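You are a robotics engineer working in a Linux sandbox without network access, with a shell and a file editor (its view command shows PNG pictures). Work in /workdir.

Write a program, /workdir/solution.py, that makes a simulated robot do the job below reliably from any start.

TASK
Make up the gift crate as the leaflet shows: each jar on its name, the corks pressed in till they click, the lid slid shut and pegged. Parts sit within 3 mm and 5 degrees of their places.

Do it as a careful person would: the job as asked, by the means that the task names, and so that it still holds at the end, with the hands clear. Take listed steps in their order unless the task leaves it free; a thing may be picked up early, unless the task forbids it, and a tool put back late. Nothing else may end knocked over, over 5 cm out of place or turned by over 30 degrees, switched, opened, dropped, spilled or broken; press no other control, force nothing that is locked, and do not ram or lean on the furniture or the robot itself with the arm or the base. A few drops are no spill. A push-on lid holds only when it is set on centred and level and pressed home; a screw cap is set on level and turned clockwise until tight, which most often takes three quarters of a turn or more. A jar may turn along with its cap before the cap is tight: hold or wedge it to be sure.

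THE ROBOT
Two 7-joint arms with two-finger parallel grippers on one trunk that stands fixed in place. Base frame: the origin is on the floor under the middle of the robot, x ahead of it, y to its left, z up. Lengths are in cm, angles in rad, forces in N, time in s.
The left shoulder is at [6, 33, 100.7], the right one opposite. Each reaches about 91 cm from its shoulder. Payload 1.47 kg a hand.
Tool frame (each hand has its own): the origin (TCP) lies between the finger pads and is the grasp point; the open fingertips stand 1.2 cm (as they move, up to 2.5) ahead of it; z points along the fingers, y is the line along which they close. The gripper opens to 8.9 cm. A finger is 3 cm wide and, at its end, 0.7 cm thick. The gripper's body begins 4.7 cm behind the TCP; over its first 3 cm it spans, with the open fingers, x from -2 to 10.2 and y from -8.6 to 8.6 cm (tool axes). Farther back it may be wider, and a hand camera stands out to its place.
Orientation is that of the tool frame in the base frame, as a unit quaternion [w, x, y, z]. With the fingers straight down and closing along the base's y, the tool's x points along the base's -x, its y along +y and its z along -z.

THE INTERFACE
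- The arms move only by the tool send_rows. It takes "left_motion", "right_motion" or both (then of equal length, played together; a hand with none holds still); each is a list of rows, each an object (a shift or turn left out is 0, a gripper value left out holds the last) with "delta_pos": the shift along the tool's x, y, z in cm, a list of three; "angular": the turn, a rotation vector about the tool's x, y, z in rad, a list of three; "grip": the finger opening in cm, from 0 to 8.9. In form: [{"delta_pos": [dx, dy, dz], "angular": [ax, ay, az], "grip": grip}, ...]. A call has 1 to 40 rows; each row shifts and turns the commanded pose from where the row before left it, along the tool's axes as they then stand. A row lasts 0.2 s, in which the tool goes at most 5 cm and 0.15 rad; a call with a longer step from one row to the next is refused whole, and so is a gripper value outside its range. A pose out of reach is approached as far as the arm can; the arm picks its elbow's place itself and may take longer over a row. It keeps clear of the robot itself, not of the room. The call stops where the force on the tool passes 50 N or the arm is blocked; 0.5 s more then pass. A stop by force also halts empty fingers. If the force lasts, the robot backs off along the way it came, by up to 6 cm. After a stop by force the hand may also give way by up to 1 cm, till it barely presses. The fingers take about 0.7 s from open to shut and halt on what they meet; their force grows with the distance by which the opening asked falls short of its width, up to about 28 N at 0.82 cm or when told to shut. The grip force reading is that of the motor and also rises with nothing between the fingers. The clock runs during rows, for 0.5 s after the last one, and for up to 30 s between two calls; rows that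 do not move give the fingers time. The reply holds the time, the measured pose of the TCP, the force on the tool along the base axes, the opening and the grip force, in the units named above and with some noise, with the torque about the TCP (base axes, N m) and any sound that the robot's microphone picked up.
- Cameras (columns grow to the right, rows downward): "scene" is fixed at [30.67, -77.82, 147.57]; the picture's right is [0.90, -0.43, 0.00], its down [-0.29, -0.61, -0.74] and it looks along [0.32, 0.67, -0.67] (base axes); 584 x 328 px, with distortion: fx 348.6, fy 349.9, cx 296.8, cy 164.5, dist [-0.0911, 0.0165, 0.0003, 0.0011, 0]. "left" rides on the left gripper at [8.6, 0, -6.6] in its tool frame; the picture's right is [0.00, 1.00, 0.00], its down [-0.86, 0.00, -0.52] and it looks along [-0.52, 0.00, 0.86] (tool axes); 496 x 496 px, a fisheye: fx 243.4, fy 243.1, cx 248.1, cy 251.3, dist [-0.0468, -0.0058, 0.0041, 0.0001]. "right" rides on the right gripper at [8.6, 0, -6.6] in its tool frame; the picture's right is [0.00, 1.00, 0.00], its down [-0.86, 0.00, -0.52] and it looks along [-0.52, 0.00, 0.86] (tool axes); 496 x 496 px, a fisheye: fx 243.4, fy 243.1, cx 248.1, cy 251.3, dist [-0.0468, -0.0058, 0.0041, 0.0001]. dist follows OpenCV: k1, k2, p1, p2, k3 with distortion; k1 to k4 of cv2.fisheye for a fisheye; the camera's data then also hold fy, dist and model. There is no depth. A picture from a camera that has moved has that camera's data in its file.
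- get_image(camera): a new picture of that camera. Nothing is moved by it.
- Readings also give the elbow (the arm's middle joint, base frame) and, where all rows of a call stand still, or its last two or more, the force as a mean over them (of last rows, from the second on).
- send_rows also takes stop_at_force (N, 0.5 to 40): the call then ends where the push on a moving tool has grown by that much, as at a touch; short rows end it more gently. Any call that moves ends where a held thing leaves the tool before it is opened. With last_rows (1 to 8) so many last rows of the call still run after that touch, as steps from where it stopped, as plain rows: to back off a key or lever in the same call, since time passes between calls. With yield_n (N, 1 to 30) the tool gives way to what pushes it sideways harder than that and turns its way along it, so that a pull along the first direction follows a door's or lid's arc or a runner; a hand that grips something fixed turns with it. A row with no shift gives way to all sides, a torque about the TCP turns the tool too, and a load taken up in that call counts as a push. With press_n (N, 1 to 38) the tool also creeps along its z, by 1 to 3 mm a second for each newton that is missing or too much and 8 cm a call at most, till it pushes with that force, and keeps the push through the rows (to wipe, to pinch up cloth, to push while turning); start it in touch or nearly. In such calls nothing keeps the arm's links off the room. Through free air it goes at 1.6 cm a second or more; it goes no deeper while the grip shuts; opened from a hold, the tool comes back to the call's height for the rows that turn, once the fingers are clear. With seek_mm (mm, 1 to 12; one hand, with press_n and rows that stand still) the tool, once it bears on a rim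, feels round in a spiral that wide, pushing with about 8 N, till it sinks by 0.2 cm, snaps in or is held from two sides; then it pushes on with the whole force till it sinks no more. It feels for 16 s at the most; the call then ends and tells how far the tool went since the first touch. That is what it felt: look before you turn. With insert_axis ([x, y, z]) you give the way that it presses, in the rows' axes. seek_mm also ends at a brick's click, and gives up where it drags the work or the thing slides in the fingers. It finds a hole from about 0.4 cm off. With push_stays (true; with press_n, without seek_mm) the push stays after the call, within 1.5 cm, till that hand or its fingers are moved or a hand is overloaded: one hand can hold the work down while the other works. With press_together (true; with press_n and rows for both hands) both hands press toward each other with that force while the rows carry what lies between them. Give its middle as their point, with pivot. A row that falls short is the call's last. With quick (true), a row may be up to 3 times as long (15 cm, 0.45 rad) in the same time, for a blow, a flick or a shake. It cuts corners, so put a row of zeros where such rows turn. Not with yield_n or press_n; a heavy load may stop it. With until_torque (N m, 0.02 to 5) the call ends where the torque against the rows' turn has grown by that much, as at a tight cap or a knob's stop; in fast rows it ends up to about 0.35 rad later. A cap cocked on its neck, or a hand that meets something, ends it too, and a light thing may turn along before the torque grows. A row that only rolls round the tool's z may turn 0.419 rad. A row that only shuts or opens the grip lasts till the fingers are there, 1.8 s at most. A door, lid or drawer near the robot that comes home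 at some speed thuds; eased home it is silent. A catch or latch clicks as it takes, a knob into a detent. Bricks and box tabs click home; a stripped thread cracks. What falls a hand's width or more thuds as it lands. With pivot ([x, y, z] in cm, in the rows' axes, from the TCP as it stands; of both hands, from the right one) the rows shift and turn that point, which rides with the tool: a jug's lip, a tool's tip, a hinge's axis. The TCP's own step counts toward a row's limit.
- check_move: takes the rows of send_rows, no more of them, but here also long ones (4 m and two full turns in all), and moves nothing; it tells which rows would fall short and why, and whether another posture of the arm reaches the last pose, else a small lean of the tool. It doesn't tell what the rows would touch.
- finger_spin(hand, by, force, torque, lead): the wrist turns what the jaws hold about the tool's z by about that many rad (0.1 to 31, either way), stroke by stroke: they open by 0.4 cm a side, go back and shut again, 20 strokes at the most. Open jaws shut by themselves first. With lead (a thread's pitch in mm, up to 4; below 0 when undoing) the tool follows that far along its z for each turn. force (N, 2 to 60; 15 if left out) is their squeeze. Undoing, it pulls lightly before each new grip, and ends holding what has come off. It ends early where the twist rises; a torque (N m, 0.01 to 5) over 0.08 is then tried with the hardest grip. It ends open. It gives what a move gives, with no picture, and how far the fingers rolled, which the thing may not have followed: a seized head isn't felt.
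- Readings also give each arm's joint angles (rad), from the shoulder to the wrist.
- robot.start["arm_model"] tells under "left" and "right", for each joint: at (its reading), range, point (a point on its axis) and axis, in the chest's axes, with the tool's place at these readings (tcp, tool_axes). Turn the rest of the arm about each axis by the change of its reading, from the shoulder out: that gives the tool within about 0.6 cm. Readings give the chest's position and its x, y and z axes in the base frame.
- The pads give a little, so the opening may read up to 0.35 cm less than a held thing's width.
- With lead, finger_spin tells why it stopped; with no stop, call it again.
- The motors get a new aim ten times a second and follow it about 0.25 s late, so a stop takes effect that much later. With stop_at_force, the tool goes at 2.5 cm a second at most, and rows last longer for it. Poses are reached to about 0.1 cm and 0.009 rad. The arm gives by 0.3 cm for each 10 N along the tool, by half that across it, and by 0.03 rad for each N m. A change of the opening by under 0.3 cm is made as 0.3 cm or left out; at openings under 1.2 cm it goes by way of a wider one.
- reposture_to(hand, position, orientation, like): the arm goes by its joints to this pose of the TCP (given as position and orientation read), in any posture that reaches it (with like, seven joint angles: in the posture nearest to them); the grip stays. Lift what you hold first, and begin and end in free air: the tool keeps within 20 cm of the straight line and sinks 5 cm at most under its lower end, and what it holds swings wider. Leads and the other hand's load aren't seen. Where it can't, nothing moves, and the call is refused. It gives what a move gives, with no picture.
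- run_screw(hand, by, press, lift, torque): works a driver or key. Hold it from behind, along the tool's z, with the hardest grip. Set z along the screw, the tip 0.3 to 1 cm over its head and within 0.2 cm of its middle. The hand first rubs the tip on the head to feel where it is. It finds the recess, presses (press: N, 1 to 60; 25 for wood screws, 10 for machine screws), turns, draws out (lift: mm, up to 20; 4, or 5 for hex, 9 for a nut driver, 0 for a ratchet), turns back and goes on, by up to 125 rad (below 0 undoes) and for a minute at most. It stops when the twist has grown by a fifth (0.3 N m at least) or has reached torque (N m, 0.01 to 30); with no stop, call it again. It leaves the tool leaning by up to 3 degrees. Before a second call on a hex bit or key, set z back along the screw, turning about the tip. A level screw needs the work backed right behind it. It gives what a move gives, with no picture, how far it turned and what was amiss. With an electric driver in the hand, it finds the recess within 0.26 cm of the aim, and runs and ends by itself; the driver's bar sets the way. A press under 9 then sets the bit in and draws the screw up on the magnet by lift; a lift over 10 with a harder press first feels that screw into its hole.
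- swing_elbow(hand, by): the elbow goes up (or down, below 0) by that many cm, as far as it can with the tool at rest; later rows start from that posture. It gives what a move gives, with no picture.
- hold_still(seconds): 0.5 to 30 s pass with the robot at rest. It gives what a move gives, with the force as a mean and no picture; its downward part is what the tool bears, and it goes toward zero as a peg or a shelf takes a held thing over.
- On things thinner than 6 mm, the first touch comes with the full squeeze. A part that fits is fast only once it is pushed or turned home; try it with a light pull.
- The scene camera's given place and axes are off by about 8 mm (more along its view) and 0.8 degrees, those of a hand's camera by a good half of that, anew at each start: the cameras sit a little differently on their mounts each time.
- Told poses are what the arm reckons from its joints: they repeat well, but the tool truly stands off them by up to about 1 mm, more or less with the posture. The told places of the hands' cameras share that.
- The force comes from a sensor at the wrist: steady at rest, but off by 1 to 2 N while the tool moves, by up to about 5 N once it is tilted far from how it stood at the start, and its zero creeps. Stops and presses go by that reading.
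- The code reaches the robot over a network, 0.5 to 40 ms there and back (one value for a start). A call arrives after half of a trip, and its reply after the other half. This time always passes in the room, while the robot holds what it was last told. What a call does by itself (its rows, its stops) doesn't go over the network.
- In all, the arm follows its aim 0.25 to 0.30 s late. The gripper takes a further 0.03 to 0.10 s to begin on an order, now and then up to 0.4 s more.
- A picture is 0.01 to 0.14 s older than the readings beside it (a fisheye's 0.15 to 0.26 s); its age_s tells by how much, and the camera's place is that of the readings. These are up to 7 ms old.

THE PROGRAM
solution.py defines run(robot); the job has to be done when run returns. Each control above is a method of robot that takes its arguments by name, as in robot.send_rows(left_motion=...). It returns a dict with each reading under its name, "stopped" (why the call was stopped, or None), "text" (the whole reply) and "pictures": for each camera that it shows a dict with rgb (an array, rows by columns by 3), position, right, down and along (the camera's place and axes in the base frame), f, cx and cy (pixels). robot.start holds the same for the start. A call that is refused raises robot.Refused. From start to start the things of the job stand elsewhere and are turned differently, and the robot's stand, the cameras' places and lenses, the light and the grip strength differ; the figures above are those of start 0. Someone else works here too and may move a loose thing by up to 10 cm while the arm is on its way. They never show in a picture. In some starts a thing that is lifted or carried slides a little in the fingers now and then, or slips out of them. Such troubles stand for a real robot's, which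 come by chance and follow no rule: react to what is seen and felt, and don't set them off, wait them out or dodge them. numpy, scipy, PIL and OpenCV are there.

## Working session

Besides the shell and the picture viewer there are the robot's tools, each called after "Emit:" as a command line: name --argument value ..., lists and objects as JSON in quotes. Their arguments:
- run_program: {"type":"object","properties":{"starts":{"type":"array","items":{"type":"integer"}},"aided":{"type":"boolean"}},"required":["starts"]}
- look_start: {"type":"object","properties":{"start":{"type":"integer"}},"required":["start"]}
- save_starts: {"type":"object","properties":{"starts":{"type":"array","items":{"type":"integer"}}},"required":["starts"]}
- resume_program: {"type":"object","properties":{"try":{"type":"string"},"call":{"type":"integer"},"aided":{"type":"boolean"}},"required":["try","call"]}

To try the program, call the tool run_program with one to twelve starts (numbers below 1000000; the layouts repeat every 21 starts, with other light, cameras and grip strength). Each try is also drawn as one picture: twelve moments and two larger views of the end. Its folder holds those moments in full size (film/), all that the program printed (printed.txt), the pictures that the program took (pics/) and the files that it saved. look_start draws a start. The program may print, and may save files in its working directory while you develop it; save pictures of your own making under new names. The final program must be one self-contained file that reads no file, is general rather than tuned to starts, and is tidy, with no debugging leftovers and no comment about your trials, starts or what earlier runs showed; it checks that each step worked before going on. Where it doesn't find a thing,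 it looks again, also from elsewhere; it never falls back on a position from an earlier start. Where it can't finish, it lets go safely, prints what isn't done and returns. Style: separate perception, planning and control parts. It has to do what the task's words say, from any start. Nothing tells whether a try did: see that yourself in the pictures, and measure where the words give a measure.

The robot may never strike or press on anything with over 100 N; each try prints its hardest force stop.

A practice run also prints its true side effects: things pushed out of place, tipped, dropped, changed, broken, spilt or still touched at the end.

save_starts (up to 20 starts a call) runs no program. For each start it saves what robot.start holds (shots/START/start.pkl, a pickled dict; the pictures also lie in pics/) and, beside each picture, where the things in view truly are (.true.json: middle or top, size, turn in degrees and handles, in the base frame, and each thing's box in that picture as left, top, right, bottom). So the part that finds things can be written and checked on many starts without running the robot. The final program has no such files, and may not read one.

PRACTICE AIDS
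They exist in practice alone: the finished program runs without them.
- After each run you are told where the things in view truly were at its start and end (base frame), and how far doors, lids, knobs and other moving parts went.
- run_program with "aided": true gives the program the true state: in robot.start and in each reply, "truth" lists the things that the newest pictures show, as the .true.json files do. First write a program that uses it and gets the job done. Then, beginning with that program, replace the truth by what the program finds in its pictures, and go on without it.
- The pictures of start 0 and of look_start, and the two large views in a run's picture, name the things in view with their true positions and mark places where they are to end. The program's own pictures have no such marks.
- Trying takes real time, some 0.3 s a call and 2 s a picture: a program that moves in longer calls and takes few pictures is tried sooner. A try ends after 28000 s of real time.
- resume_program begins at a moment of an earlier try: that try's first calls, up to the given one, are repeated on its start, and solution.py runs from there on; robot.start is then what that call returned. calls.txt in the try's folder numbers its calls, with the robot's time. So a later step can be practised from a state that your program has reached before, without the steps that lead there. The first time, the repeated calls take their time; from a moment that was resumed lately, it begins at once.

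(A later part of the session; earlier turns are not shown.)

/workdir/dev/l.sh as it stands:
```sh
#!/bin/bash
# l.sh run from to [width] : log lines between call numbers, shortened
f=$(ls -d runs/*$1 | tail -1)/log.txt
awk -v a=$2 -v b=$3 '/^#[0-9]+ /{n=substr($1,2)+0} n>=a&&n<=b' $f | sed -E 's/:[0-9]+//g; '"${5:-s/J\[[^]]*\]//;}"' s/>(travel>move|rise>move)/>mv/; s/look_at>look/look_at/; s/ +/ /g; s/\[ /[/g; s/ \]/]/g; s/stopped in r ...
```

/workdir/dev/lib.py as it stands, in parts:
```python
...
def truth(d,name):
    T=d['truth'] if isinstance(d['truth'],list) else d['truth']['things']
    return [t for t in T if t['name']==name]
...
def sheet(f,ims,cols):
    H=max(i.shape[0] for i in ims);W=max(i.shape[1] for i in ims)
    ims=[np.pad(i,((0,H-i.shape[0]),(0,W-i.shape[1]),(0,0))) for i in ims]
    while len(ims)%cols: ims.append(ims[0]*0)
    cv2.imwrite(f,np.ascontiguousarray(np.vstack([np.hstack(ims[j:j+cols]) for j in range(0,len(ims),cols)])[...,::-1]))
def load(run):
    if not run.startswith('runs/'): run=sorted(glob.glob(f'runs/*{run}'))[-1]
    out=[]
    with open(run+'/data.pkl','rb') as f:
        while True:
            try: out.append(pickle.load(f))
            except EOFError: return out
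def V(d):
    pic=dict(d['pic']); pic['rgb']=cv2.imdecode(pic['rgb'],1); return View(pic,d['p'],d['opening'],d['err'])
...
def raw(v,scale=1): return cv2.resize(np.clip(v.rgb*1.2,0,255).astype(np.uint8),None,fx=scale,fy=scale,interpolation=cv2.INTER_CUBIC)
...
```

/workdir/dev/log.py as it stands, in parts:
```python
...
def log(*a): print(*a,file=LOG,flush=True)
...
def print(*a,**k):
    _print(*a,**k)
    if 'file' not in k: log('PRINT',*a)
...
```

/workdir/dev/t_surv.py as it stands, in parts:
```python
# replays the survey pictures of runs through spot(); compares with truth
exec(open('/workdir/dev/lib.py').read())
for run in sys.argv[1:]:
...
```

Emit:
run_program --starts '[36,37,38,39,40,42,43,44,47]' --aided true

```text
start 36: the program ran to its end; ended at 555 s after 306 calls; force stops 0; side effects: none; picture: runs/020_start36/film.png
truly, at the start (base frame, cm): gift crate middle [71.1, -4.0, 77.7], turned -82.0 degrees; long divider middle [56.0, -2.1, 76.2], turned -97.0 degrees; short divider middle [58.2, -25.3, 76.2], turned -5.0 degrees; short divider middle [57.8, -29.7, 76.2], turned -5.0 degrees; short divider middle [57.4, -34.1, 76.2], turned -5.0 degrees; pesto jar middle [85.6, 26.7, 76.6], turned -68.0 degrees; olive jar middle [83.9, 19.2, 76.6], turned -91.0 degrees; pepper jar middle [76.1, 22.5, 76.6], turned -79.0 degrees; honey jar middle [74.7, 16.0, 76.6], turned -84.0 degrees; salt jar middle [75.3, 29.4, 76.1], turned -88.0 degrees; chilli jar middle [68.1, 29.8, 76.1], turned -90.0 degrees; juniper jar middle [65.4, 22.3, 76.1], turned -92.0 degrees; saffron jar middle [67.1, 15.6, 76.1], turned -88.0 degrees; sliding lid middle [75.1, -39.1, 75.0], turned -93.0 degrees; lid peg middle [53.9, -44.8,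 76.6], turned -70.0 degrees; lid peg middle [57.7, -43.4, 76.6], turned -70.0 degrees
truly, at the end (base frame, cm): gift crate middle [70.9, -4.1, 77.7], turned -82.0 degrees; long divider middle [65.6, -3.4, 81.6], turned -98.0 degrees; short divider middle [58.2, -25.3, 76.2], turned -5.0 degrees; short divider middle [57.8, -29.7, 76.2], turned -5.0 degrees; short divider middle [59.3, -28.0, 76.2], turned -8.0 degrees; pesto jar middle [82.5, 19.1, 76.1], turned 175.0 degrees; olive jar middle [80.6, 10.7, 76.6], turned -140.0 degrees; pepper jar middle [92.4, 13.7, 76.1], turned -115.0 degrees; honey jar middle [71.3, 17.5, 76.6], turned -76.0 degrees; salt jar middle [73.4, 30.2, 76.1], turned 12.0 degrees; chilli jar middle [67.9, 30.1, 76.1], turned -85.0 degrees; juniper jar middle [64.3, 22.2, 76.1], turned -87.0 degrees; saffron jar middle [67.0, 14.8, 76.1], turned -85.0 degrees; sliding lid middle [75.2, -37.5, 75.0], turned -89.0 degrees; lid peg middle [57.7, -43.4, 76.6], turned -70.0 degrees; cork middle [55.0, 40.0, 75.0], turned -127.0 degrees
FAILED ValueError('The truth value of an array with more than one element is ambiguous. Use a.any() or a.all()') guarded_attempt call 306
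cpu 27 pics 104 calls 306

start 37: the program ran to its end; ended at 362 s after 219 calls; force stops 0; side effects: none; picture: runs/020_start37/film.png
truly, at the start (base frame, cm): gift crate middle [75.5, -6.4, 77.7], turned -98.0 degrees; long divider middle [59.3, -1.1, 76.2], turned -103.0 degrees; short divider middle [58.5, -24.9, 76.2], turned -6.0 degrees; short divider middle [58.0, -29.2, 76.2], turned -6.0 degrees; short divider middle [57.5, -33.6, 76.2], turned -6.0 degrees; pesto jar middle [85.1, 37.7, 76.6], turned -89.0 degrees; olive jar middle [82.8, 23.1, 76.6], turned -63.0 degrees; pepper jar middle [74.8, 25.9, 76.6], turned -95.0 degrees; honey jar middle [74.1, 17.4, 76.6], turned -73.0 degrees; salt jar middle [76.4, 40.2, 76.1], turned -85.0 degrees; chilli jar middle [67.7, 32.7, 76.1], turned -74.0 degrees; juniper jar middle [68.6, 24.3, 76.1], turned -87.0 degrees; saffron jar middle [65.5, 18.0, 76.1], turned -91.0 degrees; sliding lid middle [75.3, -39.6, 75.0], turned -100.0 degrees; lid peg middle [54.9, -41.1, 76.6], turned -104.0 degrees; lid peg middle [58.7, -42.1, 76.6], turned -104.0 degrees
truly, at the end (base frame, cm): gift crate middle [75.5, -6.4, 77.7], turned -98.0 degrees; long divider middle [59.3, -1.1, 76.2], turned -103.0 degrees; short divider middle [58.5, -24.9, 76.2], turned -6.0 degrees; short divider middle [58.0, -29.2, 76.2], turned -6.0 degrees; short divider middle [57.5, -33.6, 76.2], turned -6.0 degrees; pesto jar middle [85.1, 37.7, 76.6], turned -89.0 degrees; olive jar middle [82.8, 23.1, 76.6], turned -63.0 degrees; pepper jar middle [74.8, 25.9, 76.6], turned -95.0 degrees; honey jar middle [74.1, 17.4, 76.6], turned -73.0 degrees; salt jar middle [76.4, 40.2, 76.1], turned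 -85.0 degrees; chilli jar middle [67.7, 32.7, 76.1], turned -74.0 degrees; juniper jar middle [68.6, 24.3, 76.1], turned -87.0 degrees; saffron jar middle [65.5, 18.0, 76.1], turned -91.0 degrees; sliding lid middle [75.3, -39.6, 75.0], turned -100.0 degrees; lid peg middle [54.9, -41.1, 76.6], turned -104.0 degrees; lid peg middle [58.7, -42.1, 76.6], turned -104.0 degrees
Trouble with finding the parts: a saffron part is nowhere to be seen.
Trouble with finding the parts: a saffron part is nowhere to be seen.
Trouble with finding the parts: a saffron part is nowhere to be seen.
Trouble with finding the parts: a saffron part is nowhere to be seen.
Not done: finding the parts, bringing the crate within reach, the long divider, short divider 1, short divider 2, short divider 3, the pesto jar, the olive jar, the pepper jar, the honey jar, the salt jar, the chilli jar, the juniper jar, the saffron jar, the salt jar's cork, the chilli jar's cork, the juniper jar's cork, the saffron jar's cork, the last check of the jars, the lid, peg 1, peg 2.
cpu 29 pics 96 calls 219

start 38: the program ran to its end; ended at 730 s after 386 calls; force stops 0; side effects: taster saffron broken; picture: runs/020_start38/film.png
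truly, at the start (base frame, cm): gift crate middle [69.9, -6.4, 77.7], turned -92.0 degrees; long divider middle [54.0, -8.7, 76.2], turned -95.0 degrees; short divider middle [58.0, -28.1, 76.2], turned -2.0 degrees; short divider middle [57.9, -32.5, 76.2], turned -2.0 degrees; short divider middle [57.7, -36.9, 76.2], turned -2.0 degrees; pesto jar middle [75.7, 40.5, 76.6], turned -84.0 degrees; olive jar middle [79.6, 29.2, 76.6], turned -83.0 degrees; pepper jar middle [77.5, 22.1, 76.6], turned -108.0 degrees; honey jar middle [83.7, 14.1, 76.6], turned -77.0 degrees; salt jar middle [68.4, 38.4, 76.1], turned -85.0 degrees; chilli jar middle [70.2, 31.8, 76.1], turned -72.0 degrees; juniper jar middle [67.6, 22.9, 76.1], turned -51.0 degrees; saffron jar middle [70.0, 12.2, 76.1], turned -61.0 degrees; sliding lid middle [77.1, -39.0, 75.0], turned -82.0 degrees; lid peg middle [56.9, -47.1, 76.6], turned -122.0 degrees; lid peg middle [60.2, -49.2, 76.6], turned -122.0 degrees
truly, at the end (base frame, cm): gift crate middle [69.6, -6.6, 77.7], turned -92.0 degrees; long divider middle [69.7, -6.2, 76.4], turned -92.0 degrees; short divider middle [58.0, -28.1, 76.2], turned -2.0 degrees; short divider middle [69.9, 0.2, 76.4], turned -2.0 degrees; short divider middle [69.7, -6.2, 76.4], turned -2.0 degrees; pesto jar middle [73.2, 3.3, 77.2], turned -41.0 degrees; olive jar middle [73.6, 10.2, 76.6], turned -61.0 degrees; pepper jar middle [72.7, -9.5, 77.2], turned -87.0 degrees; honey jar middle [81.8, 13.8, 76.6], turned -46.0 degrees; salt jar middle [66.9, 3.5, 76.7], turned -149.0 degrees; chilli jar middle [66.5, -3.0, 76.7], turned -82.0 degrees; juniper jar middle [66.2, -9.6, 76.7], turned -46.0 degrees; sliding lid middle [75.4, -38.9, 75.0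], turned -85.0 degrees; lid peg middle [56.9, -47.1, 76.6], turned -122.0 degrees; lid peg middle [60.2, -49.2, 76.6], turned -122.0 degrees; cork middle [62.0, 26.0, 75.0], turned -105.0 degrees
FAILED ValueError('The truth value of an array with more than one element is ambiguous. Use a.any() or a.all()') guarded_attempt call 386
cpu 39 pics 114 calls 386

start 39: the program ran to its end; ended at 749 s after 399 calls; force stops 0; side effects: none; picture: runs/020_start39/film.png
truly, at the start (base frame, cm): gift crate middle [72.0, -4.8, 77.7], turned -88.0 degrees; long divider middle [57.6, -7.1, 76.2], turned -95.0 degrees; short divider middle [58.3, -28.9, 76.2], turned -10.0 degrees; short divider middle [57.6, -33.2, 76.2], turned -10.0 degrees; short divider middle [56.9, -37.5, 76.2], turned -10.0 degrees; pesto jar middle [83.5, 30.1, 76.6], turned -94.0 degrees; olive jar middle [74.5, 30.9, 76.6], turned -96.0 degrees; pepper jar middle [81.6, 20.0, 76.6], turned -88.0 degrees; honey jar middle [74.2, 14.8, 76.6], turned -89.0 degrees; salt jar middle [68.2, 40.0, 76.1], turned -99.0 degrees; chilli jar middle [66.9, 31.5, 76.1], turned -88.0 degrees; juniper jar middle [70.1, 23.7, 76.1], turned -88.0 degrees; saffron jar middle [68.1, 16.2, 76.1], turned -83.0 degrees; sliding lid middle [80.9, -38.8, 75.0], turned -90.0 degrees; lid peg middle [56.0, -49.4, 76.6], turned -85.0 degrees; lid peg middle [60.0, -49.1, 76.6], turned -85.0 degrees
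truly, at the end (base frame, cm): gift crate middle [72.0, -4.7, 77.7], turned -88.0 degrees; long divider middle [60.3, -6.8, 74.5], turned -96.0 degrees; short divider middle [60.7, -23.8, 75.8], turned -15.0 degrees; short divider middle [62.9, -19.0, 76.2], turned -18.0 degrees; short divider middle [61.5, -26.5, 74.5], turned -19.0 degrees; pesto jar middle [78.4, 18.0, 76.6], turned -158.0 degrees; olive jar middle [75.0, -1.0, 77.2], turned -111.0 degrees; pepper jar middle [85.2, 14.2, 76.1], turned 54.0 degrees; honey jar middle [75.4, -13.9, 77.2], turned -118.0 degrees; salt jar middle [68.5, 4.5, 76.7], turned -97.0 degrees; chilli jar middle [68.6, -1.7, 76.7], turned -94.0 degrees; juniper jar middle [68.8, -7.6, 76.7], turned -86.0 degrees; saffron jar middle [67.6, 12.7, 76.1], turned -100.0 degrees; sliding lid middle [78.0, -37.6, 75.0], turned -91.0 degrees; lid peg middle [60.0, -49.1, 76.6], turned -85.0 degrees; cork middle [57.5, 34.8, 75.0], turned -77.0 degrees
FAILED ValueError('The truth value of an array with more than one element is ambiguous. Use a.any() or a.all()') guarded_attempt call 399
cpu 31 pics 125 calls 399

start 40: the program ran to its end; ended at 909 s after 472 calls; force stops 0; side effects: none; picture: runs/020_start40/film.png
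truly, at the start (base frame, cm): gift crate middle [69.2, -6.4, 77.7], turned -87.0 degrees; long divider middle [55.9, -6.7, 76.2], turned -81.0 degrees; short divider middle [57.9, -25.0, 76.2], turned 1.0 degrees; short divider middle [57.9, -29.4, 76.2], turned 1.0 degrees; short divider middle [58.0, -33.8, 76.2], turned 1.0 degrees; pesto jar middle [82.7, 33.2, 76.6], turned -93.0 degrees; olive jar middle [74.3, 32.1, 76.6], turned -73.0 degrees; pepper jar middle [75.1, 23.8, 76.6], turned -110.0 degrees; honey jar middle [75.5, 15.1, 76.6], turned -116.0 degrees; salt jar middle [76.4, 41.0, 76.1], turned -85.0 degrees; chilli jar middle [67.0, 33.4, 76.1], turned -108.0 degrees; juniper jar middle [67.1, 23.0, 76.1], turned -90.0 degrees; saffron jar middle [66.6, 13.7, 76.1], turned -85.0 degrees; sliding lid middle [80.6, -39.2, 75.0], turned -87.0 degrees; lid peg middle [58.2, -48.8, 76.6], turned -80.0 degrees; lid peg middle [62.1, -48.1, 76.6], turned -80.0 degrees
truly, at the end (base frame, cm): gift crate middle [61.6, -25.4, 77.7], turned -112.0 degrees; long divider middle [61.7, -25.0, 76.4], turned -112.0 degrees; short divider middle [52.2, -39.3, 76.2], turned -20.0 degrees; short divider middle [49.8, -36.0, 75.8], turned -31.0 degrees; short divider middle [53.2, -52.4, 75.2], turned 73.0 degrees; pesto jar middle [80.8, 38.6, 76.1], turned -142.0 degrees; olive jar middle [71.6, 19.4, 76.1], turned -33.0 degrees; pepper jar middle [75.2, 23.6, 76.6], turned -114.0 degrees; honey jar middle [61.0, -34.7, 77.2], turned -150.0 degrees; salt jar middle [62.0, -15.4, 76.7], turned -106.0 degrees; chilli jar middle [66.9, 35.2, 76.1], turned -110.0 degrees; juniper jar middle [68.5, 12.5, 76.1], turned -149.0 degrees; saffron jar middle [59.9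, -19.1, 76.7], turned 67.0 degrees; sliding lid middle [79.9, -40.0, 75.0], turned -88.0 degrees; lid peg middle [58.4, -50.2, 76.6], turned -71.0 degrees; lid peg middle [62.2, -48.9, 76.6], turned -71.0 degrees
Trouble with calibrating the right camera: the crate moved between the views.
FAILED ValueError('The truth value of an array with more than one element is ambiguous. Use a.any() or a.all()') guarded_attempt call 472
cpu 39 pics 153 calls 472

start 42: the program ran to its end; ended at 820 s after 434 calls; force stops 0; side effects: none; picture: runs/020_start42/film.png
truly, at the start (base frame, cm): gift crate middle [72.2, -6.0, 77.7], turned -101.0 degrees; long divider middle [53.6, -8.5, 76.2], turned -85.0 degrees; short divider middle [58.5, -25.5, 76.2], turned -6.0 degrees; short divider middle [58.1, -29.8, 76.2], turned -6.0 degrees; short divider middle [57.7, -34.2, 76.2], turned -6.0 degrees; pesto jar middle [78.1, 38.9, 76.6], turned -59.0 degrees; olive jar middle [84.9, 29.3, 76.6], turned -82.0 degrees; pepper jar middle [78.2, 22.2, 76.6], turned -71.0 degrees; honey jar middle [78.7, 13.4, 76.6], turned -77.0 degrees; salt jar middle [71.1, 37.9, 76.1], turned -102.0 degrees; chilli jar middle [68.9, 28.4, 76.1], turned -93.0 degrees; juniper jar middle [69.3, 21.7, 76.1], turned -102.0 degrees; saffron jar middle [66.6, 13.8, 76.1], turned -99.0 degrees; sliding lid middle [76.0, -37.8, 75.0], turned -83.0 degrees; lid peg middle [54.4, -46.2, 76.6], turned -98.0 degrees; lid peg middle [58.3, -46.7, 76.6], turned -98.0 degrees
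truly, at the end (base frame, cm): gift crate middle [68.9, -4.3, 77.7], turned -101.0 degrees; long divider middle [53.6, -8.4, 76.2], turned -85.0 degrees; short divider middle [61.8, -19.7, 74.4], turned -22.0 degrees; short divider middle [66.1, -12.2, 78.1], turned 34.0 degrees; short divider middle [57.6, -32.2, 75.7], turned 6.0 degrees; pesto jar middle [73.5, 14.6, 76.6], turned -29.0 degrees; olive jar middle [72.8, -1.3, 77.2], turned -93.0 degrees; pepper jar middle [74.0, 4.5, 77.2], turned -95.0 degrees; honey jar middle [70.5, -13.9, 77.2], turned -102.0 degrees; salt jar middle [67.6, 5.5, 76.7], turned -111.0 degrees; chilli jar middle [68.9, 28.4, 76.1], turned -93.0 degrees; juniper jar middle [69.3, 21.7, 76.1], turned -105.0 degrees; saffron jar middle [68.7, -6.3, 76.7], turned 114.0 degrees; sliding lid middle [76.1, -37.7, 75.0], turned -82.0 degrees; lid peg middle [58.3, -46.7, 76.6], turned -98.0 degrees; cork middle [53.9, 30.0, 75.0], turned -101.0 degrees
Trouble with calibrating the right camera: the crate moved between the views.
FAILED ValueError('The truth value of an array with more than one element is ambiguous. Use a.any() or a.all()') guarded_attempt call 434
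cpu 35 pics 142 calls 434

start 43: the program ran to its end; ended at 746 s after 391 calls; force stops 0; side effects: none; picture: runs/020_start43/film.png
truly, at the start (base frame, cm): gift crate middle [71.7, -4.4, 77.7], turned -91.0 degrees; long divider middle [54.5, -3.1, 76.2], turned -85.0 degrees; short divider middle [56.9, -29.3, 76.2], turned 2.0 degrees; short divider middle [57.0, -33.7, 76.2], turned 2.0 degrees; short divider middle [57.2, -38.0, 76.2], turned 2.0 degrees; pesto jar middle [82.6, 34.6, 76.6], turned -65.0 degrees; olive jar middle [85.7, 21.7, 76.6], turned -64.0 degrees; pepper jar middle [78.5, 24.0, 76.6], turned -97.0 degrees; honey jar middle [74.9, 15.7, 76.6], turned -105.0 degrees; salt jar middle [74.0, 33.4, 76.1], turned -101.0 degrees; chilli jar middle [66.7, 28.6, 76.1], turned -97.0 degrees; juniper jar middle [65.9, 21.0, 76.1], turned -94.0 degrees; saffron jar middle [67.3, 14.6, 76.1], turned -106.0 degrees; sliding lid middle [72.8, -37.5, 75.0], turned -92.0 degrees; lid peg middle [55.5, -49.2, 76.6], turned -89.0 degrees; lid peg middle [59.5, -49.2, 76.6], turned -89.0 degrees
truly, at the end (base frame, cm): gift crate middle [71.5, -5.9, 77.7], turned -89.0 degrees; long divider middle [71.5, -5.5, 76.4], turned -89.0 degrees; short divider middle [61.3, -23.1, 75.8], turned 10.0 degrees; short divider middle [56.8, -33.7, 76.2], turned 3.0 degrees; short divider middle [57.3, -38.1, 76.2], turned 2.0 degrees; pesto jar middle [92.0, 31.4, 76.6], turned -67.0 degrees; olive jar middle [82.6, 10.5, 76.1], turned -73.0 degrees; pepper jar middle [77.6, 25.5, 76.6], turned -75.0 degrees; honey jar middle [74.9, -14.9, 77.2], turned -134.0 degrees; salt jar middle [75.9, 11.5, 76.1], turned -94.0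 degrees; chilli jar middle [70.5, 11.9, 76.1], turned -172.0 degrees; juniper jar middle [68.4, -8.7, 76.7], turned -78.0 degrees; saffron jar middle [66.8, 14.7, 76.1], turned -107.0 degrees; sliding lid middle [72.6, -37.2, 75.0], turned -92.0 degrees; lid peg middle [55.5, -49.2, 76.6], turned -89.0 degrees; lid peg middle [59.5, -49.2, 76.6], turned -89.0 degrees
FAILED ValueError('The truth value of an array with more than one element is ambiguous. Use a.any() or a.all()') guarded_attempt call 391
cpu 36 pics 126 calls 391

start 44: the program ran to its end; ended at 791 s after 413 calls; force stops 0; side effects: none; picture: runs/020_start44/film.png
truly, at the start (base frame, cm): gift crate middle [72.5, -3.6, 77.7], turned -93.0 degrees; long divider middle [58.7, -8.4, 76.2], turned -97.0 degrees; short divider middle [56.8, -27.2, 76.2], turned -1.0 degrees; short divider middle [56.8, -31.6, 76.2], turned -1.0 degrees; short divider middle [56.7, -36.0, 76.2], turned -1.0 degrees; pesto jar middle [75.0, 36.5, 76.6], turned -95.0 degrees; olive jar middle [76.2, 29.1, 76.6], turned -81.0 degrees; pepper jar middle [82.5, 23.6, 76.6], turned -93.0 degrees; honey jar middle [74.3, 20.1, 76.6], turned -79.0 degrees; salt jar middle [67.6, 38.8, 76.1], turned -78.0 degrees; chilli jar middle [67.4, 29.4, 76.1], turned -78.0 degrees; juniper jar middle [66.8, 22.9, 76.1], turned -86.0 degrees; saffron jar middle [65.8, 15.5, 76.1], turned -106.0 degrees; sliding lid middle [75.1, -39.4, 75.0], turned -87.0 degrees; lid peg middle [55.5, -47.3, 76.6], turned -106.0 degrees; lid peg middle [59.3, -48.4, 76.6], turned -106.0 degrees
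truly, at the end (base frame, cm): gift crate middle [72.6, -2.4, 77.7], turned -89.0 degrees; long divider middle [72.6, -2.0, 76.4], turned -89.0 degrees; short divider middle [72.7, -8.4, 76.4], turned 1.0 degrees; short divider middle [72.6, -2.0, 76.4], turned 1.0 degrees; short divider middle [72.5, 4.4, 76.4], turned 1.0 degrees; pesto jar middle [82.2, 17.6, 76.1], turned 59.0 degrees; olive jar middle [76.5, 39.4, 76.1], turned -124.0 degrees; pepper jar middle [76.3, 1.8, 77.2], turned -82.0 degrees; honey jar middle [69.3, 19.3, 76.1], turned -74.0 degrees; salt jar middle [69.2, 7.5, 76.7], turned -121.0 degrees; chilli jar middle [69.3, 1.1, 76.7], turned -64.0 degrees; juniper jar middle [69.3, -5.3, 76.7], turned -93.0 degrees; saffron jar middle [65.1, 14.9, 76.1], turned -107.0 degrees; sliding lid middle [75.2, -39.5, 75.0], turned -88.0 degrees; lid peg middle [55.5, -47.3, 76.6], turned -106.0 degrees; lid peg middle [59.3, -48.4, 76.6], turned -106.0 degrees
FAILED ValueError('The truth value of an array with more than one element is ambiguous. Use a.any() or a.all()') guarded_attempt call 413
cpu 39 pics 122 calls 413

start 47: the program ran to its end; ended at 748 s after 389 calls; force stops 0; side effects: none; picture: runs/020_start47/film.png
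truly, at the start (base frame, cm): gift crate middle [75.6, -3.9, 77.7], turned -97.0 degrees; long divider middle [60.1, -8.1, 76.2], turned -87.0 degrees; short divider middle [56.9, -25.4, 76.2], turned 4.0 degrees; short divider middle [57.2, -29.8, 76.2], turned 4.0 degrees; short divider middle [57.6, -34.2, 76.2], turned 4.0 degrees; pesto jar middle [86.4, 38.4, 76.6], turned -77.0 degrees; olive jar middle [77.4, 33.0, 76.6], turned -88.0 degrees; pepper jar middle [83.4, 20.0, 76.6], turned -81.0 degrees; honey jar middle [74.2, 19.2, 76.6], turned -101.0 degrees; salt jar middle [76.8, 39.5, 76.1], turned -106.0 degrees; chilli jar middle [66.5, 33.7, 76.1], turned -95.0 degrees; juniper jar middle [67.4, 21.7, 76.1], turned -66.0 degrees; saffron jar middle [66.1, 15.2, 76.1], turned -93.0 degrees; sliding lid middle [72.9, -39.4, 75.0], turned -90.0 degrees; lid peg middle [58.3, -50.4, 76.6], turned -81.0 degrees; lid peg middle [62.2, -49.8, 76.6], turned -81.0 degrees
truly, at the end (base frame, cm): gift crate middle [71.7, -2.5, 77.7], turned -87.0 degrees; long divider middle [60.1, -8.1, 76.2], turned -87.0 degrees; short divider middle [71.6, -2.0, 76.4], turned 3.0 degrees; short divider middle [72.0, -8.5, 76.4], turned 3.0 degrees; short divider middle [71.4, 4.3, 76.4], turned 3.0 degrees; pesto jar middle [73.9, 7.6, 77.2], turned -22.0 degrees; olive jar middle [77.4, 32.9, 76.6], turned -87.0 degrees; pepper jar middle [74.9, -5.1, 77.2], turned -93.0 degrees; honey jar middle [74.9, 0.6, 77.2], turned -134.0 degrees; salt jar middle [67.9, 6.7, 76.7], turned -106.0 degrees; chilli jar middle [69.1, 1.1, 76.7], turned 178.0 degrees; juniper jar middle [67.4, 21.7, 76.1], turned -66.0 degrees; saffron jar middle [69.7, -11.8, 76.7], turned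 36.0 degrees; sliding lid middle [79.3, -39.1, 75.0], turned -97.0 degrees; lid peg middle [58.3, -50.4, 76.6], turned -81.0 degrees; lid peg middle [62.2, -49.8, 76.6], turned -81.0 degrees
FAILED ValueError('The truth value of an array with more than one element is ambiguous. Use a.any() or a.all()') guarded_attempt call 389
cpu 41 pics 110 calls 389
```

```bash
cd /workdir && for d in runs/020_*; do grep -h "SKIP" $d/log.txt | sed "s/^/${d:9} /" | cut -c1-120; done; cat > dev/cases.py <<'E'
import re,ast
def cases(pattern):
    out=[]
    for run in sorted(glob.glob(f'runs/{pattern}')):
        for l in open(run+'/log.txt'):
            m=re.match(r'CASE (\d+) (.*?) \[(.*?)\] (.*)',l)
            if m: out.append((run[5:],int(m[1]),m[2],np.array(m[3].split(),float),ast.literal_eval(m[4])))
    return out
E
python3 - <<'E'
exec(open('/workdir/dev/lib.py').read()); exec(open('dev/cases.py').read())
C=cases('020_*')
for k,(run,n,name,p,t) in enumerate(C):
    print(k,run[9:],name.replace(' jar','').replace(' divider',''),p.round().astype(int),t and (np.array(t['centre'])-[p[0],p[1],74]).round(1),t and 't%d'%t['tilt'],end=' | ' if k%2==0 else '\n')
E
```

```text
start36 SKIP the fingers met something on their way to the short divider
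start36 SKIP the fingers met something on their way to the short divider
start36 SKIP the chilli jar caught on its way in
start36 SKIP the fingers met something on their way to the saffron jar
start38 SKIP the short divider or a neighbour has moved
start43 SKIP the pesto jar or a neighbour has moved
start43 SKIP the fingers met something on their way to the saffron jar
start44 SKIP the fingers met something on their way to the saffron jar
start47 SKIP the long divider or a neighbour has moved
start47 SKIP the juniper jar or a neighbour has moved
start47 SKIP the lid or a neighbour has moved
0 36 long [70 -4 83] [-4.5  0.2  7.6] t90 | 1 36 short [ 62 -22  83] [-2.2 -5.6  2.2] t0
2 36 pesto [77 13 83] [3.2 6.6 2.1] t90 | 3 36 olive [77  6 83] [3.3 4.2 2.6] t0
4 36 pepper [75 11 83] [17.   2.8  2.1] t90 | 5 36 honey [72 18 82] [-0.5 -1.1  2.6] t0
6 36 salt [69 12 83] [ 4.3 18.6  2.1] t180 | 7 36 juniper [66 15 83] [-1.5  7.3  2.1] t0
8 36 lid [ 75 -34  81] [-0.  -3.5  1. ] t0 | 9 38 olive [74  4 83] [-0.9  6.   2.6] t0
10 38 honey [84 14 83] [-1.8 -0.3  2.6] t0 | 11 38 saffron [55  5 82] [ -390.5  -801.9 -6073.8] t85
12 38 cork [63 16 83] [] [] | 13 38 cork [65 -1 83] [] []
14 38 cork [60  9 82] [] [] | 15 38 cork [64 20 83] [] []
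16 38 lid [ 70 -37  82] [ 5.1 -2.1  1. ] t0 | 17 39 long [62 -6 83] [-2.  -0.8  0.4] t99
18 39 short [ 65 -13  83] [-2.6 -5.6  2.2] t21 | 19 39 short [ 64 -19  83] [-1.1 -0.4  2.2] t21
20 39 short [ 65 -23  83] [-4.3 -0.6  1.8] t0 | 21 39 pesto [77 12 83] [1.  5.6 2.6] t0
22 39 pepper [78  5 83] [6.8 9.6 2.1] t90 | 23 39 saffron [62  9 83] [5.8 3.7 2.1] t0
24 39 cork [58 10 83] [] [] | 25 39 cork [65  8 82] [] []
26 39 cork [57 15 83] [-2.8  5.9  1. ] t0 | 27 39 cork [60 27 83] [-2.3  8.   1. ] t0
28 39 lid [ 74 -35  82] [ 4.4 -2.8  1. ] t0 | 29 40 short [ 58 -34  83] [ 0.  -2.4  0.9] t117
30 40 short [ 59 -23  83] [-1.3 -2.3  2.2] t0 | 31 40 short [ 64 -19  83] [-3.8 -2.8  0.4] t98
32 40 pesto [81 28 83] [-0.7  9.4  2.1] t90 | 33 40 olive [73 15 83] [-0.9  5.1  2.1] t90
34 40 pepper [75 24 82] [-0.  -0.1  2.6] t0 | 35 40 chilli [67 32 83] [-0.   2.9  2.1] t0
36 40 juniper [65 11 83] [3.8 1.6 2.1] t90 | 37 40 saffron [ 58 -20  83] [2.1 0.9 2.7] t90
38 40 cork [56  7 83] [] [] | 39 40 cork [61  2 83] [] []
40 40 cork [59 14 83] [-0.5  6.4  1. ] t0 | 41 40 cork [60  4 83] [] []
42 40 lid [ 74 -42  83] [5.5 1.9 1. ] t0 | 43 42 long [54 -8 83] [-0.8 -0.2  2.2] t0
44 42 short [67 -5 83] [-2.  -7.9  4.5] t80 | 45 42 short [ 65 -13  83] [0.6 0.  4.5] t80
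46 42 short [ 58 -34  83] [0.1 2.  1.7] t90 | 47 42 pesto [74  8 82] [-0.7  6.4  2.6] t0
48 42 pepper [73 -1 83] [0.9 5.  3.2] t0 | 49 42 chilli [69 23 83] [0.4 5.1 2.1] t0
50 42 juniper [69 22 76] [ 0.1 -0.1  2.1] t0 | 51 42 saffron [65 -5 83] [ 3.9 -1.6  2.7] t90
52 42 cork [65  6 83] [] [] | 53 42 cork [67  5 82] [] []
54 42 cork [61 28 83] [] [] | 55 42 cork [57 24 83] [] []
56 42 lid [ 76 -38  82] [0.1 0.  1. ] t0 | 57 43 short [ 58 -31  83] [-1.2 -2.6  2.2] t0
58 43 short [ 59 -33  83] [-2.5 -0.5  2.2] t0 | 59 43 short [ 66 -18  83] [-4.3 -5.1  1.8] t0
60 43 olive [77  4 83] [5.5 6.7 2.1] t90 | 61 43 pepper [78 24 83] [-0.7  1.5  2.6] t0
62 43 salt [69  8 83] [5.1 4.3 2.1] t90 | 63 43 chilli [68  4 83] [2.5 7.5 2.1] t0
64 43 cork [64  3 83] [] [] | 65 43 cork [68 -7 83] [] []
66 43 cork [68 -6 83] [] [] | 67 43 cork [67 -2 83] [] []
68 43 lid [ 72 -36  80] [ 0.7 -1.5  1. ] t0 | 69 44 pesto [75 10 83] [6.8 7.7 2.1] t90
70 44 olive [76 24 83] [ 0.5 15.1  2.1] t90 | 71 44 pepper [76 -5 83] [0.7 6.8 3.2] t0
72 44 honey [74 19 83] [-5.4  0.   2.1] t90 | 73 44 cork [68  8 83] [] []
74 44 cork [67  6 83] [] [] | 75 44 cork [53 19 83] [] []
76 44 cork [65 19 83] [] [] | 77 44 lid [ 74 -36  78] [ 1.2 -3.8  1. ] t0
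78 47 olive [77 30 83] [0.1 2.8 2.6] t0 | 79 47 honey [75 -6 83] [0.  6.8 3.2] t0
80 47 cork [63 12 83] [] [] | 81 47 cork [63  8 83] [] []
82 47 cork [61 29 83] [] [] | 83 47 cork [64 35 83] [] []
```

```bash
cd /workdir && cat > dev/cv.py <<'E'
# cv.py pattern offset cols k1 k2 ... : one picture of each case
exec(open('/workdir/dev/lib.py').read()); exec(open('dev/cases.py').read())
C=cases(sys.argv[1]); ims=[]; L={}
for k in map(int,sys.argv[4:]):
    run,n,*_=C[k]
    if run not in L: L[run]=load(run)
    im=raw(V(L[run][n+int(sys.argv[2])]))[10:330,70:430].copy(); cv2.putText(im,str(k),(5,20),0,0.7,(255,255,0),2); ims.append(im)
sheet('v/a.png',ims,int(sys.argv[3]))
E
rm -f v/a.png; python3 dev/cv.py '020_*' 1 5 12 13 14 15 24 25 38 39 41 52 53 54 55 64 65 66 67 73 74 75
```

```text
(no output)
```

View /workdir/v/a.png

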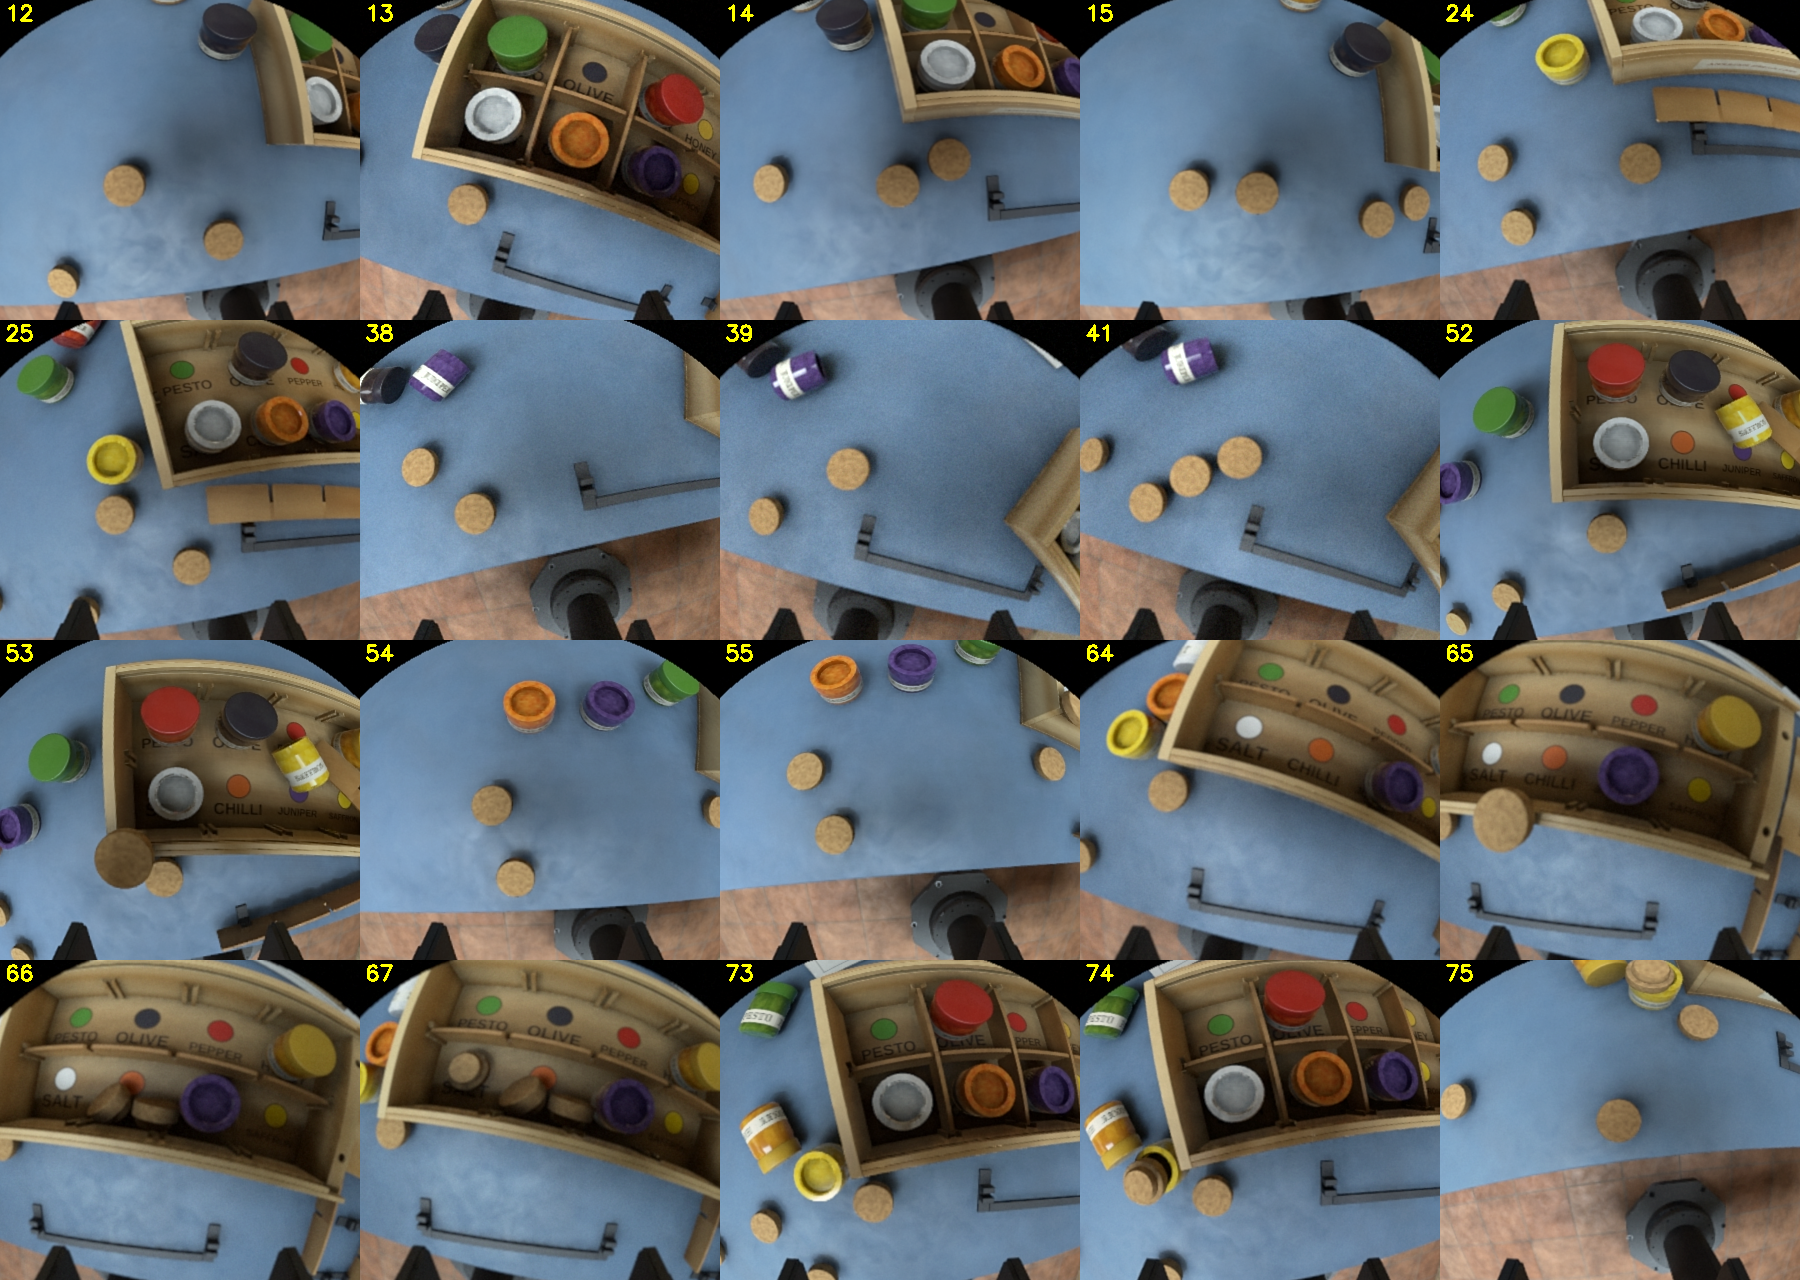

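```bash
cd /workdir && rm -f v/a.png; python3 dev/cv.py '020_*' 1 5 0 1 17 18 19 20 29 30 31 44 45 46 57 59 37; grep -n "fit wood16" runs/020_start40/log.txt | awk '{print $4,$5,$6}' | uniq | awk 'NR%3==0' | tr '\n' ' ' | cut -c1-700; grep -n "plan_rigid" runs/020_start40/log.txt | cut -c1-140
```

```text
[66.89 -3.27 74.39] [67.24 -3.39 74.46] [66.95 -3.34 74.37] [67.27 -3.38 74.43] [66.66 -3.39 74.17] [66.7 -3.46 74.41] [69.12 -3.58 74. [69.22 -3.46 74. [41.21 -9.74 74. [ 61.65 -25. 
156:   plan_rigid left c0.0 [ 0.   -6.8   8.68] [ 0. -0.  0.] to [69.21 -3.62 74.  ] 0.0s
175:   plan_rigid right c0.1 [0.   0.   4.25] [ 0. -0.  0.] to [69.12 -3.58 74.6 ] 0.0s
205:   plan_rigid right c0.3 [-3.    0.    4.25] [ 0. -0.  0.] to [68.89  2.88 74.6 ] 0.0s
231:   plan_rigid right c0.3 [-3.    0.    4.25] [ 0. -0.  0.] to [69.28 -3.51 74.6 ] 0.0s
263:   plan_rigid right c0.3 [3.   0.   4.25] [ 0. -0.  0.] to [69.66 -9.9  74.6 ] 0.0s
669:   plan_rigid right c0.3 [12.76 -0.85  3.44] [90. 20.  0.] to [ 61.41 -25.71  80.5 ] 0.0s
```

View /workdir/v/a.png

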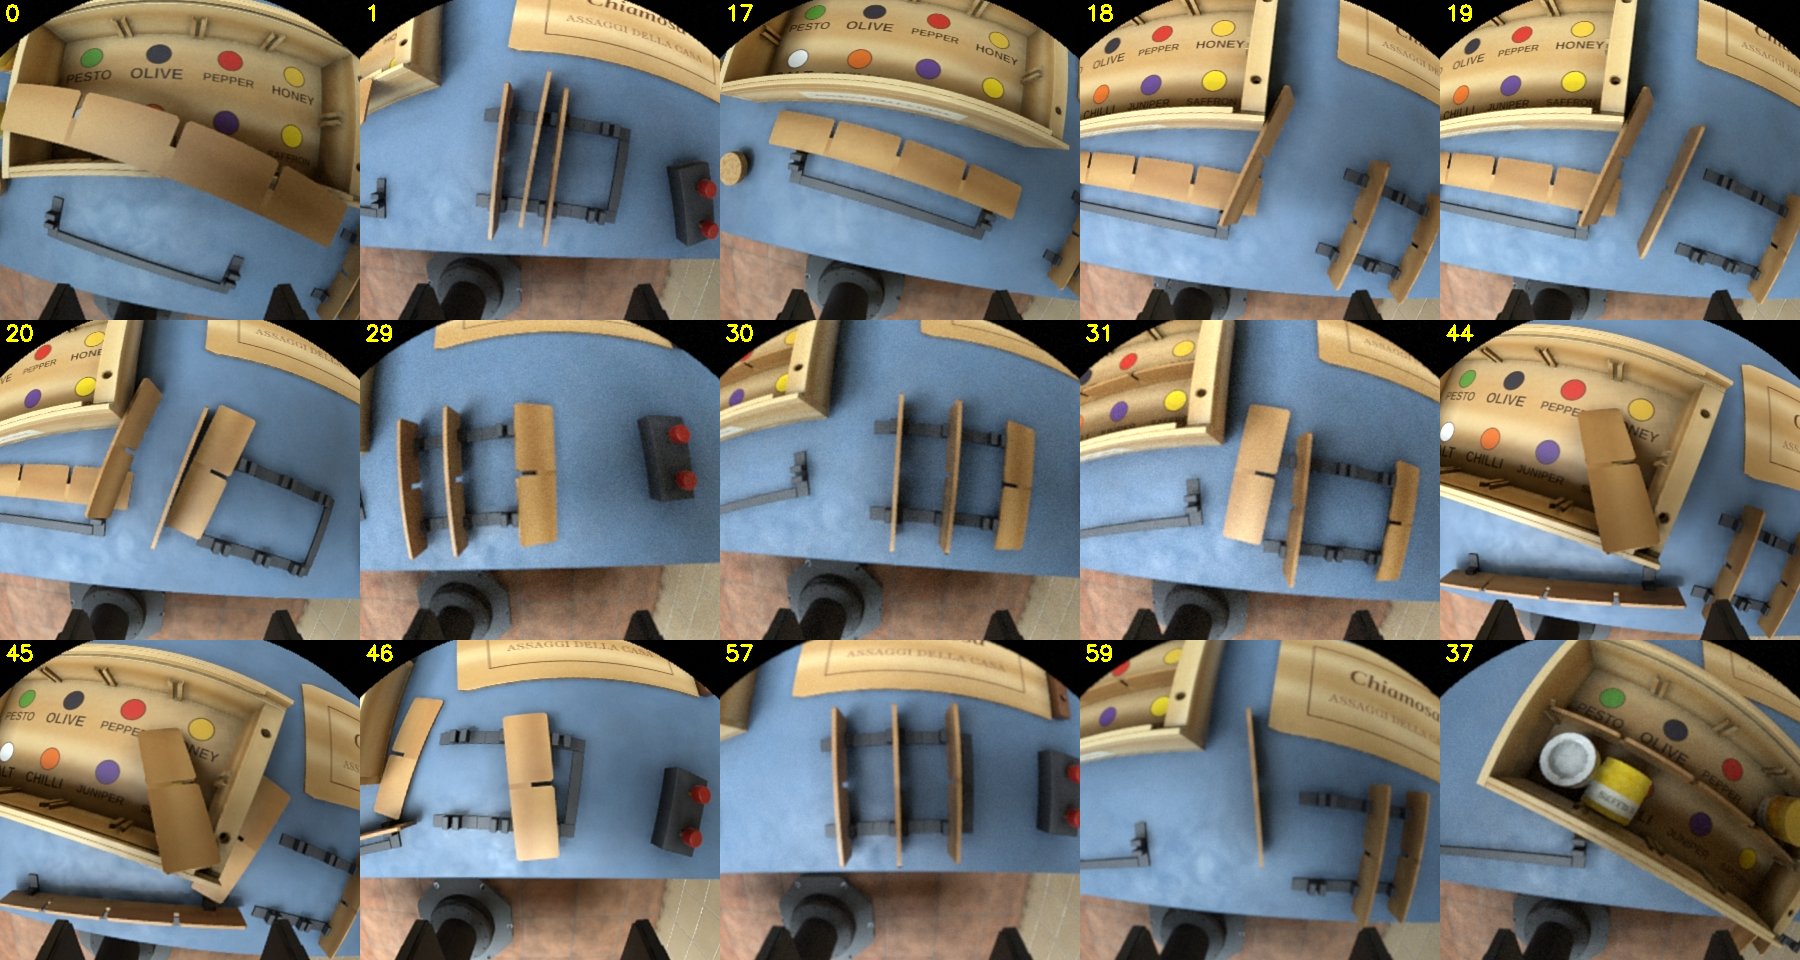

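```bash
cd /workdir && python3 - <<'E'
exec(open('/workdir/dev/lib.py').read())
D=load('020_start40'); last=None
for d in D:
    t=truth(d,'gift crate')
    if t and (last is None or np.linalg.norm(np.array(t[0]['centre'])-last)>1): last=np.array(t[0]['centre']); print(d['n'],last,d['where'][-60:])
E
n=$(grep -B12 -m1 "41.21" runs/020_start40/log.txt | grep -o '^#[0-9]*' | tail -1 | tr -d '#'); dev/l.sh 020_start40 $((n-14)) $((n)) 200
```

```text
0 [69.2 -6.4 77.7] empt:1954>guarded:1934>calibrate:1431>look_at:1342>look:1338
2 [67.2 -4.1 77.7] guarded_attempt:1954>guarded:1934>calibrate:1431>look:1338
29 [69.2 -4.  77.7] 934>bring_crate_near:1608>locate:1399>look_at:1342>look:1338
81 [ 61.5 -25.4  77.7] attempt:1954>guarded:1938>pack_jar:1634>hover:1531>look:1338
#241 457s l look>mv p[74.58 15.75 83.56] a[-37 45 -0] F[-0.1 0.3 -0.2] w5.6 g0.0 
#242 PIC 80 l pack_jar>fetch>take_round>take>look 
 fit honey2 [75.87 14.8 74] y0.0 t0.0 moved [-0.03 0.01 0] n50 sh1.00 dbt0.02 honey jar err [-0.03 -0]
#243 459s l take_round>take>move p[74.57 15.78 82.08] a[-38 45 -0] F[0.2 0.6 -0.2] w5.6 g0.1 
#244 461s l take_round>take>creep p[74.6 15.82 79.71] a[-38 45 -0] F[-0.1 0 -0.3] w5.6 g0.0 
#245 463s l take_round>take>grip p[74.59 15.8 79.72] a[-38 45 -0] F[0.1 0.1 -0.4] w4.16 g27.5 
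#246 465s l take_round>mv p[74.57 15.85 81.29] a[-38 45 -0] F[-0.1 0.6 -0.2] w4.03 g26.6 
#247 470s l look>mv p[71.82 -11.8 87.94] a[-42 45 0] F[0.2 0.6 -1.1] w4.03 g27.2 
#248 PIC 81 l guarded>pack_jar>hover>look held honey jar off [-0.49 0.06 -1.56] tilt 1
 fit wood16 [69.29 -3.52 74] y-86.8 t0.0 moved [0.07 -0.06 0] n12 sh0.09 dbt0.26 honey jar err [-3.39 8.58]
#249 473s l look_at>mv p[62.1 -1.59 88.11] a[-15 10 0] F[0.2 0.5 -1.4] w4.03 g27.8 
#250 PIC 82 l pack_jar>hover>locate>look_at held honey jar off [-1.32 0.05 -0.94] tilt 36
 fit wood16 [69.45 -3.04 74] y-88.4 t0.0 moved [0.23 0.42 0] n52 sh0.11 dbt0.05 honey jar err [8.97 -2.34]
#251 478s l park>mv p[57.96 41.97 96.2] a[0 6 0] F[0.2 0.1 -0.9] w4.03 g27.3 
#252 482s r look_at>mv p[62.83 -6.55 93.12] a[12 10 -0] F[-0.2 -0.1 0.2] w8.88 g0.0 
#253 PIC 83 r hover>locate>find_again>find>look_at held honey jar off [-1.46 0.01 -0.86] tilt 40
#254 484s r look_at>mv p[49.89 -7.74 93.15] a[14 10 0] F[-0.2 -0.1 0.2] w8.88 g0.1 
#255 PIC 84 r hover>locate>find_again>find>look_at held honey jar off [-1.46 0.01 -0.86] tilt 40
 fit wood16 [41.21 -9.74 74] y-94.6 t0.0 moved [-0.49 0.76 0] n31 sh0.12 dbt0.08 long divider err [-20.52 14.86]
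```

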